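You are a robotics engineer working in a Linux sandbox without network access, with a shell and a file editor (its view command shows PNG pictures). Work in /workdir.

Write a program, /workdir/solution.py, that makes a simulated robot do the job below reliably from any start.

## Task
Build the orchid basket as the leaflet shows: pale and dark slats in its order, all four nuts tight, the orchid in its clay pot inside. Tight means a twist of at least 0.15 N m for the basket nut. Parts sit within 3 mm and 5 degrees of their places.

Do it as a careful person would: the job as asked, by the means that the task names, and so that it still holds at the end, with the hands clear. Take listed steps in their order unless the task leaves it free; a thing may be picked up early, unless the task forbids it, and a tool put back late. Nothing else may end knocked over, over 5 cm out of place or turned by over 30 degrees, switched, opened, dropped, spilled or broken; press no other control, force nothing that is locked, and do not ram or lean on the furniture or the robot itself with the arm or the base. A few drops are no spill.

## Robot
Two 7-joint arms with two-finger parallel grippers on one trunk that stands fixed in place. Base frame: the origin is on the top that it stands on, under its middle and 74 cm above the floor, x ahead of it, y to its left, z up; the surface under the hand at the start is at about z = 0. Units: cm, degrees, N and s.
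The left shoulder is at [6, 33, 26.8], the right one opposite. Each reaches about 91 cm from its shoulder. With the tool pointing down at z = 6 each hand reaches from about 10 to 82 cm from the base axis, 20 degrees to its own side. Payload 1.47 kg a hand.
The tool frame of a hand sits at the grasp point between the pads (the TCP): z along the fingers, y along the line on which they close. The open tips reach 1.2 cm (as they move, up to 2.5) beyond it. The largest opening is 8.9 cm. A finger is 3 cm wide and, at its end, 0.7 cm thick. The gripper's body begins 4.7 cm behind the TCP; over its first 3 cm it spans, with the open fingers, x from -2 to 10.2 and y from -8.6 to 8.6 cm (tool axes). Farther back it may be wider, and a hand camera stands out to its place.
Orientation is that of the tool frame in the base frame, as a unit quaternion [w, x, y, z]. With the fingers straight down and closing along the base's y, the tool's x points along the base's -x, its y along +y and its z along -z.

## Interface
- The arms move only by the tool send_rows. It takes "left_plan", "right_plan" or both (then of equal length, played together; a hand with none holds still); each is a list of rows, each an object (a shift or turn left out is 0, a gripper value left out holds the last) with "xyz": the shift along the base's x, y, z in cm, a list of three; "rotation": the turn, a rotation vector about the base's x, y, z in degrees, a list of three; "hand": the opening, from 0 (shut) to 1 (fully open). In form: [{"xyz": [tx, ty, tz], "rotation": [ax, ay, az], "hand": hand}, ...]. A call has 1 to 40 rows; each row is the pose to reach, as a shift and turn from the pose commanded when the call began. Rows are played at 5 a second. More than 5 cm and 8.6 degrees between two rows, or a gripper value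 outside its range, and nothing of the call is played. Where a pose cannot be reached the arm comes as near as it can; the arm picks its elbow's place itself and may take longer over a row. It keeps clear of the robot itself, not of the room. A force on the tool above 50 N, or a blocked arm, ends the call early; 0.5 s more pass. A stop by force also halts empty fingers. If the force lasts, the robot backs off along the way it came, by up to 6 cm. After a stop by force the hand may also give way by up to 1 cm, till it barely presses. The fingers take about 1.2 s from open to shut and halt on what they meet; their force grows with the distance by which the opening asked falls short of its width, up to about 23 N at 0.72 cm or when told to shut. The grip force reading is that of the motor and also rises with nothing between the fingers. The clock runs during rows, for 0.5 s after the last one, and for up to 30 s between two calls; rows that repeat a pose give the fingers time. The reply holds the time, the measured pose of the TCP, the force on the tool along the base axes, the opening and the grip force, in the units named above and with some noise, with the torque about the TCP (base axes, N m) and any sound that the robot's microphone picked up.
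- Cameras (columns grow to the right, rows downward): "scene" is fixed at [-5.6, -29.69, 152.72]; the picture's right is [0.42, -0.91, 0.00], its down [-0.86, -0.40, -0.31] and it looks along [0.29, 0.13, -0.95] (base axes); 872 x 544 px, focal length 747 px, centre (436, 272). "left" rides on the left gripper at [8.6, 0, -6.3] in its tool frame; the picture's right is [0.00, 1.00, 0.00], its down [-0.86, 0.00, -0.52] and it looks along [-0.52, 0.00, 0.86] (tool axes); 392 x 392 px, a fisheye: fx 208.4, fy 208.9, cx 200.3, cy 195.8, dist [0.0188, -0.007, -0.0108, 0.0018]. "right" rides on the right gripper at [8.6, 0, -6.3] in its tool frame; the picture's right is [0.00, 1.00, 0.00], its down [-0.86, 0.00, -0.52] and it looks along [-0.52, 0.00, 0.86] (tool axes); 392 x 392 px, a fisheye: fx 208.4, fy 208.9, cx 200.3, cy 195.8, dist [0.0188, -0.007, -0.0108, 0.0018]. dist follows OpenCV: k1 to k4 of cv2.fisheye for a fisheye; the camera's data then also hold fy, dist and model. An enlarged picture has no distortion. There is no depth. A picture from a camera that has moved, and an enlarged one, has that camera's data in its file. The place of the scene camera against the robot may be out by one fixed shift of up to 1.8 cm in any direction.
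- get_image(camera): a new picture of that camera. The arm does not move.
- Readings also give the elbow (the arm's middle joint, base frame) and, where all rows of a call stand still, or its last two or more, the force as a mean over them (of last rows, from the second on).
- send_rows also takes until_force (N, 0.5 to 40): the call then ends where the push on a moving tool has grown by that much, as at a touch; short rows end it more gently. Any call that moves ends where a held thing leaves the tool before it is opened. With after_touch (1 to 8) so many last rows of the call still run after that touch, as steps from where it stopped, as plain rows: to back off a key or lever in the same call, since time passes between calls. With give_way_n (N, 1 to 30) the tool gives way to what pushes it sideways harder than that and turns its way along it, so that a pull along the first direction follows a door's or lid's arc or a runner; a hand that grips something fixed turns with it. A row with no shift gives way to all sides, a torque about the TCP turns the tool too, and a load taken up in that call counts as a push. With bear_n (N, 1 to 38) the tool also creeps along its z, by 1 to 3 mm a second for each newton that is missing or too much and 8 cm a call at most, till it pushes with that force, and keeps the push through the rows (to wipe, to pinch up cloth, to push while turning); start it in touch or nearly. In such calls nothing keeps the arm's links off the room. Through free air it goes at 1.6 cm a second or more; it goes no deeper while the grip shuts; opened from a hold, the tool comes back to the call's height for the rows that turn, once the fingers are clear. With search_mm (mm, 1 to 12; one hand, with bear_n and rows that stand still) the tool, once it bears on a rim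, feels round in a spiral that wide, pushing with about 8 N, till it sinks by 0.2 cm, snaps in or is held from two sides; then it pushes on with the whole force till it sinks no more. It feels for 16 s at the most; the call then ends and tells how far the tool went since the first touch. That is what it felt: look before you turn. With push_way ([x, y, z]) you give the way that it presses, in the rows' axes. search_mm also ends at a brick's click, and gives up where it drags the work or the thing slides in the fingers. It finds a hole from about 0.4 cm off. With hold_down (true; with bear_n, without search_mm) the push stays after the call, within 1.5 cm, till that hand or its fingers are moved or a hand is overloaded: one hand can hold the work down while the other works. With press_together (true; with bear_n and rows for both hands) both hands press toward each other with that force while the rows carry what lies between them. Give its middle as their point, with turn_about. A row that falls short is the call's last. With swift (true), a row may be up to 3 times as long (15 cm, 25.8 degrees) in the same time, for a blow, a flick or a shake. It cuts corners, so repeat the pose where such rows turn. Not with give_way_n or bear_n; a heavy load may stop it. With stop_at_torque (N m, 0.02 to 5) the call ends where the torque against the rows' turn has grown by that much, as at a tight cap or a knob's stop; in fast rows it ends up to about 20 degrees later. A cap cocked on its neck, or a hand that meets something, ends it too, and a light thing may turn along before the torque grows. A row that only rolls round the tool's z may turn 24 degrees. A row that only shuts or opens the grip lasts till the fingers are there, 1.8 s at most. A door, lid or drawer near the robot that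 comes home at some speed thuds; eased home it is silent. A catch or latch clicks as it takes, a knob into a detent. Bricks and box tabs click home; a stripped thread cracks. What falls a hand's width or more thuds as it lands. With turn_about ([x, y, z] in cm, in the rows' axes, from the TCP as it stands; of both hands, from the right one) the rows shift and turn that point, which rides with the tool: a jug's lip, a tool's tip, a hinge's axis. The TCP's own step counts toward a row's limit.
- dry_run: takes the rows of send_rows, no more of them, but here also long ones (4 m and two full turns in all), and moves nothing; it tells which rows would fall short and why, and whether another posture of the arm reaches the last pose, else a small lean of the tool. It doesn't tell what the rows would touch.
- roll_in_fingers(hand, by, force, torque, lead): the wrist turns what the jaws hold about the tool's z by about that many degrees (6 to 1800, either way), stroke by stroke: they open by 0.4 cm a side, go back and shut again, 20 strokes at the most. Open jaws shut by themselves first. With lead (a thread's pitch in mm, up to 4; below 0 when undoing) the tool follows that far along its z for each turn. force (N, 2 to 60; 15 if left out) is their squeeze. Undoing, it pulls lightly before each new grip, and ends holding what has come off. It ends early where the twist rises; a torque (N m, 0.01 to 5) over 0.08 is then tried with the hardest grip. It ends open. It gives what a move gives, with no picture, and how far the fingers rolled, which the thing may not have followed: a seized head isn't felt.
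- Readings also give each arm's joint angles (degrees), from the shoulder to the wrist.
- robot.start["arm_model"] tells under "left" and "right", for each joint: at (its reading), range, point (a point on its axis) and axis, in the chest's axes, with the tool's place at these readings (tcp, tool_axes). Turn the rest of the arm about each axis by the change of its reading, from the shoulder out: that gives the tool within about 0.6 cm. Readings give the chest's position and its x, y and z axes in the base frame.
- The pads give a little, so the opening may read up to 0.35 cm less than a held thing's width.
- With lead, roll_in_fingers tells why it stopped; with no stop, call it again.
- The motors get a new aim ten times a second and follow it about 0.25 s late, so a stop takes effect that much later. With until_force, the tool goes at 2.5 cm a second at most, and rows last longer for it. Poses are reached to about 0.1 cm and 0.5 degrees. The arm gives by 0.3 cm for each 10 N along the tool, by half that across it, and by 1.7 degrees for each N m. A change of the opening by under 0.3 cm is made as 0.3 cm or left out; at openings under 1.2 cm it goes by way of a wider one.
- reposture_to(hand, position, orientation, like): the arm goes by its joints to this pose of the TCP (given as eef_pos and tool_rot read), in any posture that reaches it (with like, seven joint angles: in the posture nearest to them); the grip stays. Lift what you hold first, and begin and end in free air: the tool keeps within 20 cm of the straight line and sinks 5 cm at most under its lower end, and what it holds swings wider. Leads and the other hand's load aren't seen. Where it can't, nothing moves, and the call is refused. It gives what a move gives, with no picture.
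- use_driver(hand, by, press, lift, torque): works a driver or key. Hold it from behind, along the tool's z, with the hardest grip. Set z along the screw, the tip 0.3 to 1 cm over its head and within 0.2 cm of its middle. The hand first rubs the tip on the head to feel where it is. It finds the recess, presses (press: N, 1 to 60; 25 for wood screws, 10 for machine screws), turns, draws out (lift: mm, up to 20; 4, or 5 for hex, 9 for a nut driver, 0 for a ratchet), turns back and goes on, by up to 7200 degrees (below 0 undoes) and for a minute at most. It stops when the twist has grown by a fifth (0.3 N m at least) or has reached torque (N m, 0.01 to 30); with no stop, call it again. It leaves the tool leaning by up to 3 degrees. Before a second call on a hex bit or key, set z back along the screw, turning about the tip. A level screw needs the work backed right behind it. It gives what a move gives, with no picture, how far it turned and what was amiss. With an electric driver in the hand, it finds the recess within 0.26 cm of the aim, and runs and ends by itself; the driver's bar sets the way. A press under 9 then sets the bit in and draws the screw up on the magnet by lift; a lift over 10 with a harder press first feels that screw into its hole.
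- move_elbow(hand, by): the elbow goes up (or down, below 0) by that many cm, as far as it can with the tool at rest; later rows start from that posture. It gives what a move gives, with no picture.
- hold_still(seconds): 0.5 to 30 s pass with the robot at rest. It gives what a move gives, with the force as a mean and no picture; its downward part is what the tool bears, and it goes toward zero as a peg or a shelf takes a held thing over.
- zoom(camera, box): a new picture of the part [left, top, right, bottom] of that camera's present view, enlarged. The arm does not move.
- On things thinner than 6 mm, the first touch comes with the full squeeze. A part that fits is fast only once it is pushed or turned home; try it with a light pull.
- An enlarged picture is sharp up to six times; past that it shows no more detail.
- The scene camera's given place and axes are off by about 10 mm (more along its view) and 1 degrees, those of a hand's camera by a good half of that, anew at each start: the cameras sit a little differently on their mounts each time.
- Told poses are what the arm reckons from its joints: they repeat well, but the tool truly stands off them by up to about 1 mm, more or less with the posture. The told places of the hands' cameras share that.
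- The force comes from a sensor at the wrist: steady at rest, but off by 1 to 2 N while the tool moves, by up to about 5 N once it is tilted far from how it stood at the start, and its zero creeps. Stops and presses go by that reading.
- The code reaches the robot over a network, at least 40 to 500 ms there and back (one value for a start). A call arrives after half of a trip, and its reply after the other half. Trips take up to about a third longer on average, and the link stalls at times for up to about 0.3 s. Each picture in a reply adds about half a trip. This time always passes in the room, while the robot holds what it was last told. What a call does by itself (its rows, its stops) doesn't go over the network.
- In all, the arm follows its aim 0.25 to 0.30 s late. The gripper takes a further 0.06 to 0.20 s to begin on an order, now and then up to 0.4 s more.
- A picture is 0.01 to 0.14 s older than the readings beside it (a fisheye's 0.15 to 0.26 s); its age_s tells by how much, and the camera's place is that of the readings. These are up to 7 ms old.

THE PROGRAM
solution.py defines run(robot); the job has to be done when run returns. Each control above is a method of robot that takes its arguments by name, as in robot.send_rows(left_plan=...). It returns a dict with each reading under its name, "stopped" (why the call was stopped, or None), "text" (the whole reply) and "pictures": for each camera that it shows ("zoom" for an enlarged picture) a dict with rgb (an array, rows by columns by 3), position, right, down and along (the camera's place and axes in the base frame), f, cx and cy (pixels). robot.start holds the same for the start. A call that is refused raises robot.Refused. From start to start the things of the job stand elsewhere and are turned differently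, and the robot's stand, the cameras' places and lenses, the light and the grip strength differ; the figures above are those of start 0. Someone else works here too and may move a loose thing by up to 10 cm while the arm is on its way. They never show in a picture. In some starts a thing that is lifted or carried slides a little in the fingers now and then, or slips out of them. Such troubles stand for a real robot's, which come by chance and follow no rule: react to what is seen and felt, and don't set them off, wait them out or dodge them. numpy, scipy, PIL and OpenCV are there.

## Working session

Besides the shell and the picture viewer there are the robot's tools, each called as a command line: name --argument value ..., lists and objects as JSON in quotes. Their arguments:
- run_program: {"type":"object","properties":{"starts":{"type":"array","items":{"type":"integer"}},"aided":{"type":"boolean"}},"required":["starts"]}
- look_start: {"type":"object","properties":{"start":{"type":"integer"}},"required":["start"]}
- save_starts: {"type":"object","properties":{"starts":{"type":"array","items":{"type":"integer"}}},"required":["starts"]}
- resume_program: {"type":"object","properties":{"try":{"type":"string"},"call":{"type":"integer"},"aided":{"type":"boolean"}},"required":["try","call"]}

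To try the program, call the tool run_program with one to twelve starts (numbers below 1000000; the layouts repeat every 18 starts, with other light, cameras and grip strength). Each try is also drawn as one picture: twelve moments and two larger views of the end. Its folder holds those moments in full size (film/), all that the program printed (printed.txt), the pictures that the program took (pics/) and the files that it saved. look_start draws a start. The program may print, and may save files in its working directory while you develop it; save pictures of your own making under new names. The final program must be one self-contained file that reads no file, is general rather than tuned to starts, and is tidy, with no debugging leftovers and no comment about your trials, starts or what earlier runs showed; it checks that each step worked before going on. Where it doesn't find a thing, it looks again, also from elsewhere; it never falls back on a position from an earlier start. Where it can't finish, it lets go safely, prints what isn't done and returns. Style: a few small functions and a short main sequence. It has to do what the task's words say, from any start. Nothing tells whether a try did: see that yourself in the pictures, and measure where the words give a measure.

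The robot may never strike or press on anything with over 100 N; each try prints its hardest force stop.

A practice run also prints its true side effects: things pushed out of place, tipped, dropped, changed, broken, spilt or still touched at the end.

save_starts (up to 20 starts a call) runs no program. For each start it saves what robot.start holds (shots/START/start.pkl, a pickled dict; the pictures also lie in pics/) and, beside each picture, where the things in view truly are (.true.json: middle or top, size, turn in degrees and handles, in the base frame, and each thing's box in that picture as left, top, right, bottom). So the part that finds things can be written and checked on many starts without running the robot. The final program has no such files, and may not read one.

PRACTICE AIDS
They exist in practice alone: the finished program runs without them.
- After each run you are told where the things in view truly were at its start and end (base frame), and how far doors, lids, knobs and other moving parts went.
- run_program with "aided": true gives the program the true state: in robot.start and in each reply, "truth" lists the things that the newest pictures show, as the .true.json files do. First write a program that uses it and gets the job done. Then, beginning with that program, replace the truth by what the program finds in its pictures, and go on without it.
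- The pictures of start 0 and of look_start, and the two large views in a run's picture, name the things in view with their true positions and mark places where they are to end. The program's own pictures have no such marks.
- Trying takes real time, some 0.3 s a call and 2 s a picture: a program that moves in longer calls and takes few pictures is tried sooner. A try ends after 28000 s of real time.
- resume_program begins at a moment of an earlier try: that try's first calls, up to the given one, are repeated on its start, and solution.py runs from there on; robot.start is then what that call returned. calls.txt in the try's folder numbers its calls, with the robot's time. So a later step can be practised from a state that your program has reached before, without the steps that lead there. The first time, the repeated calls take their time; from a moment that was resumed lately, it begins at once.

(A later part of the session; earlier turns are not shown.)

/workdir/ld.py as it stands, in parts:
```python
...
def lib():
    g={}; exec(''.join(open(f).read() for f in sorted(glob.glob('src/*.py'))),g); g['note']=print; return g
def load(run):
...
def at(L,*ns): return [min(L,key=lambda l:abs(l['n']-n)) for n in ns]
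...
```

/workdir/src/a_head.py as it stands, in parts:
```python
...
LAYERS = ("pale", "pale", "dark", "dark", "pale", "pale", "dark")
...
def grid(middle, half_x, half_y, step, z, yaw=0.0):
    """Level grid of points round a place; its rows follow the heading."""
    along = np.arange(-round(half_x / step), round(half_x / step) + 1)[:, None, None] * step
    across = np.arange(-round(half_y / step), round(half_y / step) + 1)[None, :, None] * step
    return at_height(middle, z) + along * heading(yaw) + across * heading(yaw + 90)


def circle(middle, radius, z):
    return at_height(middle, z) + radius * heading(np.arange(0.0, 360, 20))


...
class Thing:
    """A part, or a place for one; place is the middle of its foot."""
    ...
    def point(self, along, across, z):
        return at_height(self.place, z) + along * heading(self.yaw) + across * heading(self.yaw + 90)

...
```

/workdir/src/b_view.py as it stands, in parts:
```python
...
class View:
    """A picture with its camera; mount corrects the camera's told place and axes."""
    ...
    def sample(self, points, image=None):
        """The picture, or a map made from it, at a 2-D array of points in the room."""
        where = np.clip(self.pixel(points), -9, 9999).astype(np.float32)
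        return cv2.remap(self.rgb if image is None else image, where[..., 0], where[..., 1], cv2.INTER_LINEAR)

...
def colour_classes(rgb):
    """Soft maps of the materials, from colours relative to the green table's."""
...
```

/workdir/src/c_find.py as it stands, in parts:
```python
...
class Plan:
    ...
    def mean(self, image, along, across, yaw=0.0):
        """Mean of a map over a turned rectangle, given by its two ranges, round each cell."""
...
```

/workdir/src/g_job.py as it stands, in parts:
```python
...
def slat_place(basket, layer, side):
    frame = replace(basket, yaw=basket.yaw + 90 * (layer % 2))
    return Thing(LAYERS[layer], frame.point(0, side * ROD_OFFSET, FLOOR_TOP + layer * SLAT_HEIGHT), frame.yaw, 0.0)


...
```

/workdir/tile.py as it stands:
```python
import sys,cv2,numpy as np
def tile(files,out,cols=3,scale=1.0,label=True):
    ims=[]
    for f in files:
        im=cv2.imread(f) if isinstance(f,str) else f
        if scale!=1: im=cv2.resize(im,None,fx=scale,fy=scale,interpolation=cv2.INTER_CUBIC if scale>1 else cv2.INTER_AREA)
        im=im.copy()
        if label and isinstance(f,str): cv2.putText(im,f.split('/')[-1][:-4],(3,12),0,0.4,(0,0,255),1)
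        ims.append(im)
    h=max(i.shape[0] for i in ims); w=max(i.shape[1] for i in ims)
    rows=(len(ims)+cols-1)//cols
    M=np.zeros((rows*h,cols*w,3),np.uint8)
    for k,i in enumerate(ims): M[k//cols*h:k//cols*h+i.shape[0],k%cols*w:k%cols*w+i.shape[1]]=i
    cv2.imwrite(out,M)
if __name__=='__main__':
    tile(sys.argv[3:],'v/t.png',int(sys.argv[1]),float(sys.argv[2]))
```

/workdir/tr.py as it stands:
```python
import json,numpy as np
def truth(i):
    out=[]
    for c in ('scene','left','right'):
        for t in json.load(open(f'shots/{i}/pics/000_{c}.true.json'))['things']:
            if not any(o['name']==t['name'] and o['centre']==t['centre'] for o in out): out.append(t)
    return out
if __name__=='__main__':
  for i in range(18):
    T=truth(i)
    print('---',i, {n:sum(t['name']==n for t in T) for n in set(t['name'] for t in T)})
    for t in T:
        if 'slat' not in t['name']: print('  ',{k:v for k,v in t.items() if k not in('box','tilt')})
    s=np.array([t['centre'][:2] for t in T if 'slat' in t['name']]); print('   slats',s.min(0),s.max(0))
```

View /workdir/v/t.png

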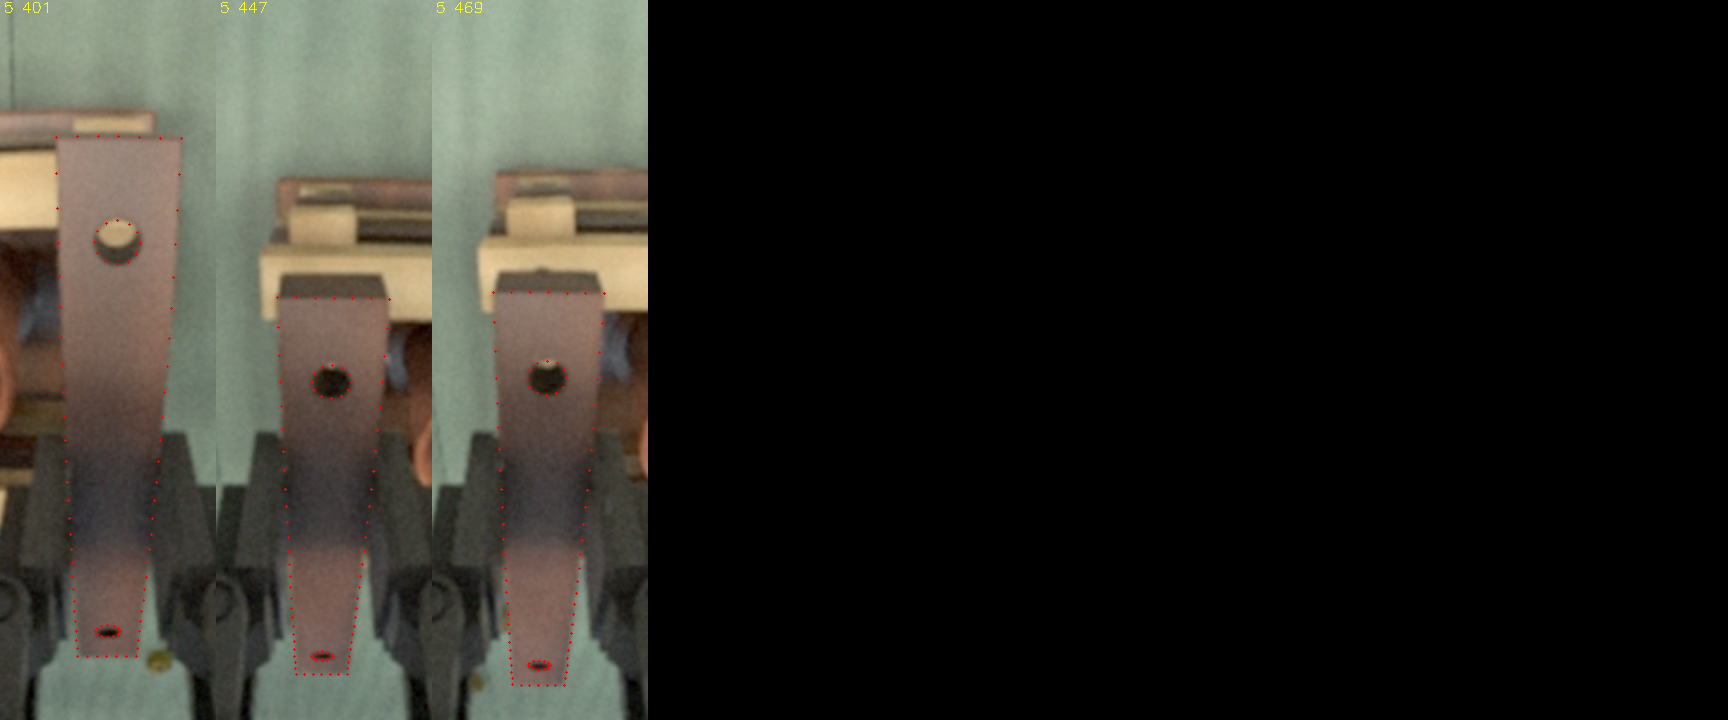

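```bash
cd /workdir && cp -r src src_old1 && python3 - <<'E'
from ld import *
from tile import tile
g=lib(); globals().update(g)
L=load('016_start5')
# colour probes for the orchid and the potted basket
ims=[]
for n in (108,122,100,12,14,80):
    l=at(L,n)[0]; v=View(l,l['mount']); C=colour_classes(v.rgb)
    im=np.dstack([C['flower'],C['black'],C['clay']])*255
    ims+=[v.rgb[...,::-1].astype(np.uint8),im.astype(np.uint8)]
tile(ims,'v/t.png',4,1)
for n in (108,122,100,104):
    l=at(L,n)[0]; v=View(l,l['mount']); top=np.array([55.82,16.23,19.1]); o=Thing('o',top,105)
    print(n,'top',v.sample(top[None,None])[0,0],'ring',v.sample(circle(top,.8,19.1)[None])[0].max(0),'cream',v.sample(np.array([[o.point(3,.55,18.2),o.point(5.45,.55,19.4),o.point(7.65,.55,19.3)]]))[0].tolist())
from tr import truth
print([round(max(t['centre'][1]+7.8*abs(np.sin(np.radians(t['yaw'])))*0 for t in truth(i)),1) for i in range(18)])
E
```

```text
108 top [158.31 166.12  91.81] ring [125.62 140.78 110.9 ] cream [[153.8046875, 144.05078125, 120.4609375], [168.23046875, 157.66796875, 137.63671875], [156.28125, 135.76953125, 126.8154296875]]
122 top [205.09 213.44 101.04] ring [137.89 152.72  94.06] cream [[207.203125, 187.96875, 164.703125], [207.546875, 183.23046875, 150.171875], [193.984375, 177.9375, 156.34375]]
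100 top [187.45 195.82 107.79] ring [132.82 147.38 116.86] cream [[218.69921875, 206.5234375, 177.10546875], [207.7861328125, 187.451171875, 157.1123046875], [162.71875, 150.0625, 128.375]]
104 top [192.72 202.88 102.21] ring [128.2  145.57 100.46] cream [[253.359375, 241.80078125, 212.2080078125], [225.95703125, 203.234375, 169.265625], [226.720703125, 202.962890625, 171.626953125]]
[np.float64(37.9), np.float64(35.9), np.float64(39.5), np.float64(24.6), np.float64(35.6), np.float64(39.6), np.float64(31.0), np.float64(74.1), np.float64(36.4), np.float64(27.4), np.float64(29.8), np.float64(22.7), np.float64(49.3), np.float64(38.4), np.float64(29.3), np.float64(38.4), np.float64(34.2), np.float64(74.6)]
```

View /workdir/v/t.png

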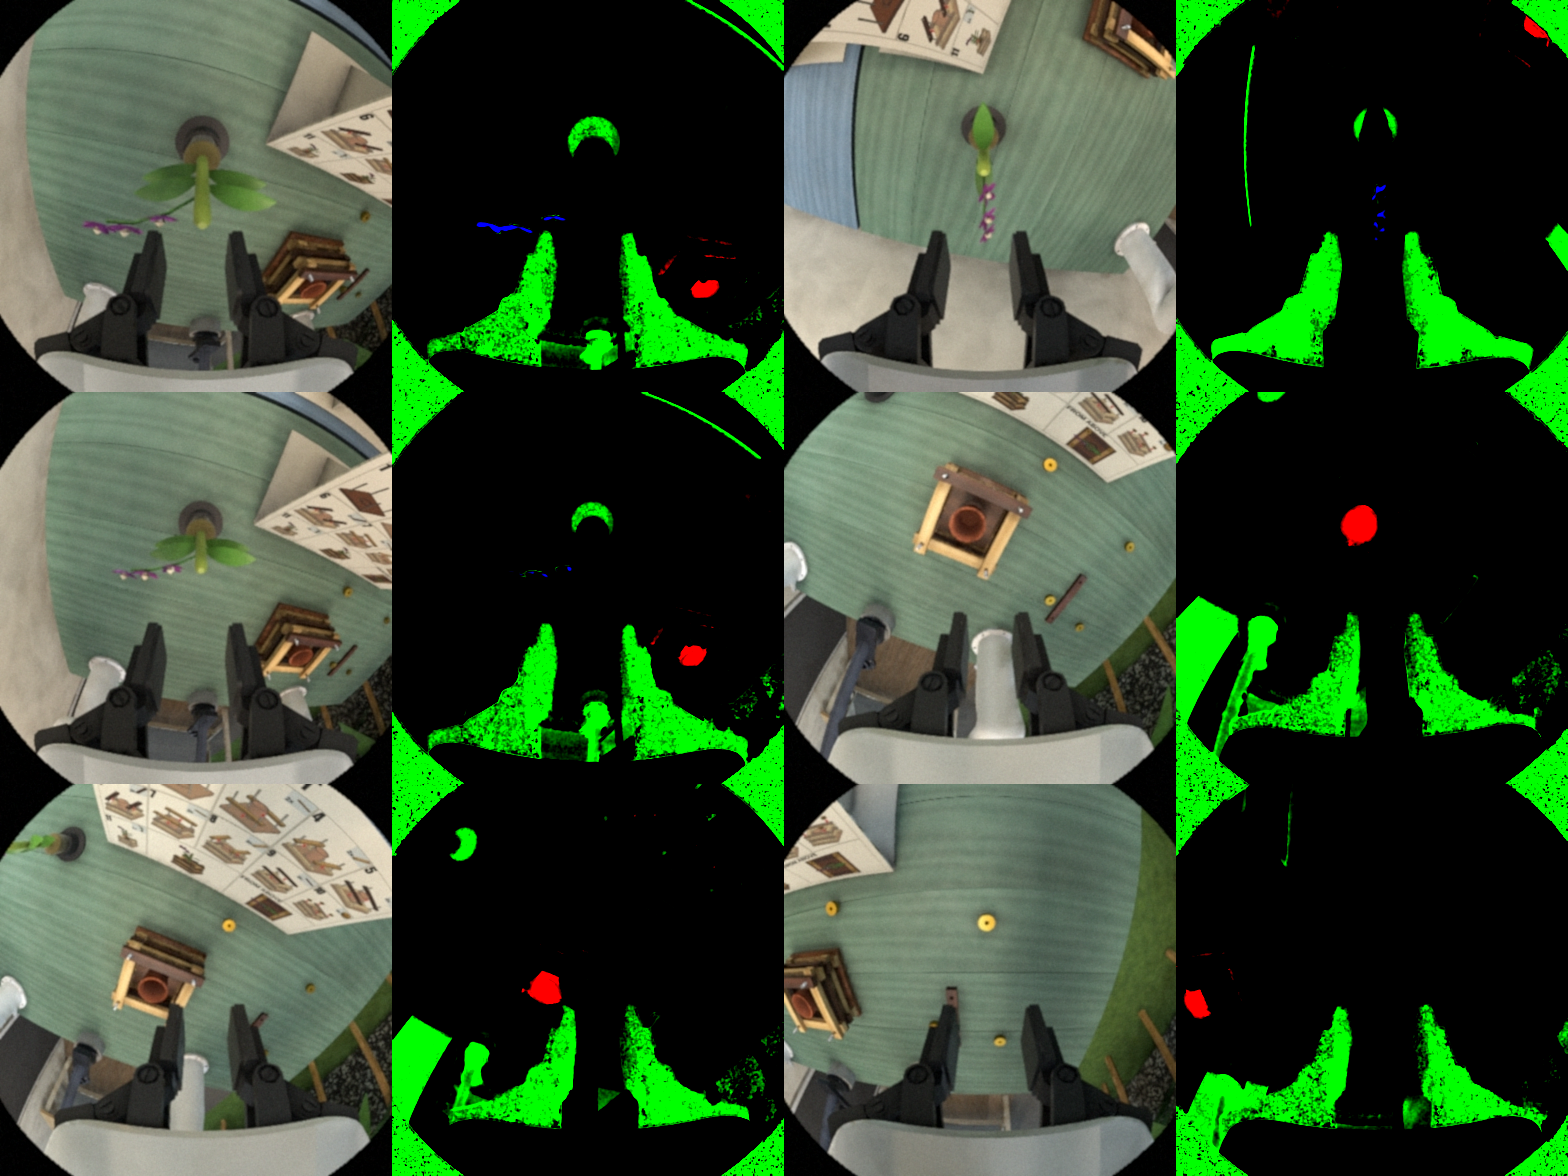

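```bash
cd /workdir && python3 - <<'E'
from ld import *
import re
g=lib(); globals().update(g)
from t8 import hand_of
def rel(v):
    log=np.log(cv2.GaussianBlur(v.rgb,(0,0),.7)+8); r,b,l=log[...,0]-log[...,1],log[...,2]-log[...,1],log[...,1]
    gr=(r<-.07)&(b<-.03)&(b>-.35)&(l>3.8); return np.dstack([c-np.median(c[gr]) for c in(r,b,l)])
for r in ('014_start5','014_start0','014_start4','014_start7'):
    L=load(r); lay=None; B=None
    for line in open('runs/%s/notes.txt'%r):
        m=re.search(r'layer (\d) (\S+)',line)
        if m: lay=int(m[1]),int(m[2])
        m=re.search(r'basket \[.*\] \S+ \[ *(\S+) +(\S+) *\] (\S+) (\S+)',line)
        if m and float(m[4])>.55: B=Thing('b',np.array([float(m[1]),float(m[2]),0]),float(m[3]))
        m=re.search(r'#(\d+) +low (\S+) seat (\S+)',line)
        if m and float(m[2])<12:
            l=at(L,int(m[1])+3)[0]; v=View(l,l['mount']); C=colour_classes(v.rgb); Rl=rel(v); out=[]
            for s in(lay[1],-lay[1]):
                p=slat_place(B,lay[0],s); P=grid(p.place,4.5,.6,.3,p.place[2]+1.2,p.yaw)
                out+=['%.2f/%.2f'%(v.sample(P,C['pale']).mean(),v.sample(P,C['dark']).mean()),np.median(v.sample(P,Rl).reshape(-1,3),0)]
            print(r[-1],lay,LAYERS[lay[0]],*out,'(other empty)' if lay[1]<0 else '')
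E
```

```text
5 (0, -1) pale 1.00/0.00 [ 0.36 -0.23  0.21] 0.07/0.35 [ 0.49 -0.1  -0.16] (other empty)
5 (0, 1) pale 1.00/0.00 [ 0.35 -0.22  0.27] 0.95/0.00 [ 0.37 -0.24  0.18] 
5 (1, -1) pale 1.00/0.00 [ 0.34 -0.2   0.34] 0.04/0.90 [ 0.45 -0.01 -0.12] (other empty)
5 (1, 1) pale 1.00/0.00 [ 0.35 -0.21  0.2 ] 1.00/0.00 [ 0.34 -0.22  0.43] 
5 (2, -1) dark 0.00/1.00 [ 0.4   0.03 -0.53] 0.44/0.16 [ 0.36 -0.16 -0.11] (other empty)
5 (2, 1) dark 0.00/1.00 [ 0.41  0.03 -0.5 ] 0.00/1.00 [ 0.38  0.04 -0.47] 
5 (3, -1) dark 0.00/1.00 [ 0.38  0.02 -0.35] 0.35/0.08 [ 0.13 -0.06 -0.04] (other empty)
5 (3, 1) dark 0.00/1.00 [ 0.4   0.01 -0.35] 0.00/1.00 [ 0.45 -0.02 -0.57] 
5 (4, -1) pale 1.00/0.00 [ 0.35 -0.24  0.26] 0.00/0.45 [ 0.11  0.   -0.2 ] (other empty)
5 (4, 1) pale 1.00/0.00 [ 0.34 -0.22  0.32] 1.00/0.00 [ 0.35 -0.24  0.26] 
5 (5, -1) pale 1.00/0.00 [ 0.34 -0.19  0.38] 0.03/0.36 [ 0.1  -0.   -0.06] (other empty)
5 (5, 1) pale 1.00/0.00 [ 0.36 -0.23  0.28] 1.00/0.00 [ 0.32 -0.2   0.49] 
5 (6, -1) dark 0.00/1.00 [ 0.42  0.04 -0.54] 0.39/0.01 [ 0.11 -0.06 -0.01] (other empty)
0 (0, -1) pale 0.99/0.00 [ 0.35 -0.23  0.18] 0.01/0.19 [ 0.5  -0.14 -0.24] (other empty)
0 (0, 1) pale 1.00/0.00 [ 0.35 -0.21  0.32] 0.99/0.00 [ 0.36 -0.23  0.23] 
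0 (1, -1) pale 1.00/0.00 [ 0.36 -0.23  0.28] 0.04/0.88 [ 0.45 -0.   -0.13] (other empty)
0 (1, 1) pale 1.00/0.00 [ 0.35 -0.2   0.3 ] 1.00/0.00 [ 0.37 -0.25  0.3 ] 
0 (2, -1) dark 0.00/1.00 [ 0.4   0.02 -0.47] 0.46/0.14 [ 0.32 -0.15 -0.07] (other empty)
0 (2, 1) dark 0.00/1.00 [ 0.39  0.03 -0.5 ] 0.00/1.00 [ 0.38  0.04 -0.45] 
0 (3, -1) dark 0.00/1.00 [ 0.41 -0.01 -0.33] 0.39/0.08 [ 0.16 -0.09 -0.02] (other empty)
0 (3, 1) dark 0.00/1.00 [ 0.4   0.01 -0.37] 0.00/1.00 [ 0.48 -0.03 -0.5 ] 
0 (4, -1) pale 1.00/0.00 [ 0.33 -0.2   0.3 ] 0.00/0.36 [ 0.07 -0.   -0.15] (other empty)
0 (4, 1) pale 1.00/0.00 [ 0.33 -0.19  0.38] 1.00/0.00 [ 0.35 -0.2   0.33] 
0 (5, -1) pale 1.00/0.00 [ 0.34 -0.2   0.3 ] 0.04/0.31 [ 0.05 -0.   -0.08] (other empty)
4 (0, -1) pale 0.99/0.00 [ 0.35 -0.22  0.32] 0.03/0.51 [ 0.5  -0.09 -0.16] (other empty)
4 (1, -1) pale 1.00/0.00 [ 0.35 -0.21  0.29] 0.00/0.97 [ 0.42  0.02 -0.11] (other empty)
4 (1, 1) pale 1.00/0.00 [ 0.36 -0.22  0.29] 0.99/0.00 [ 0.37 -0.22  0.35] 
4 (2, -1) dark 0.00/1.00 [ 0.44  0.01 -0.47] 0.01/0.53 [ 0.38 -0.04 -0.22] (other empty)
7 (0, -1) pale 1.00/0.00 [ 0.36 -0.24  0.22] 0.06/0.44 [ 0.48 -0.09 -0.18] (other empty)
7 (0, 1) pale 0.99/0.00 [ 0.36 -0.22  0.26] 1.00/0.00 [ 0.37 -0.24  0.25] 
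```

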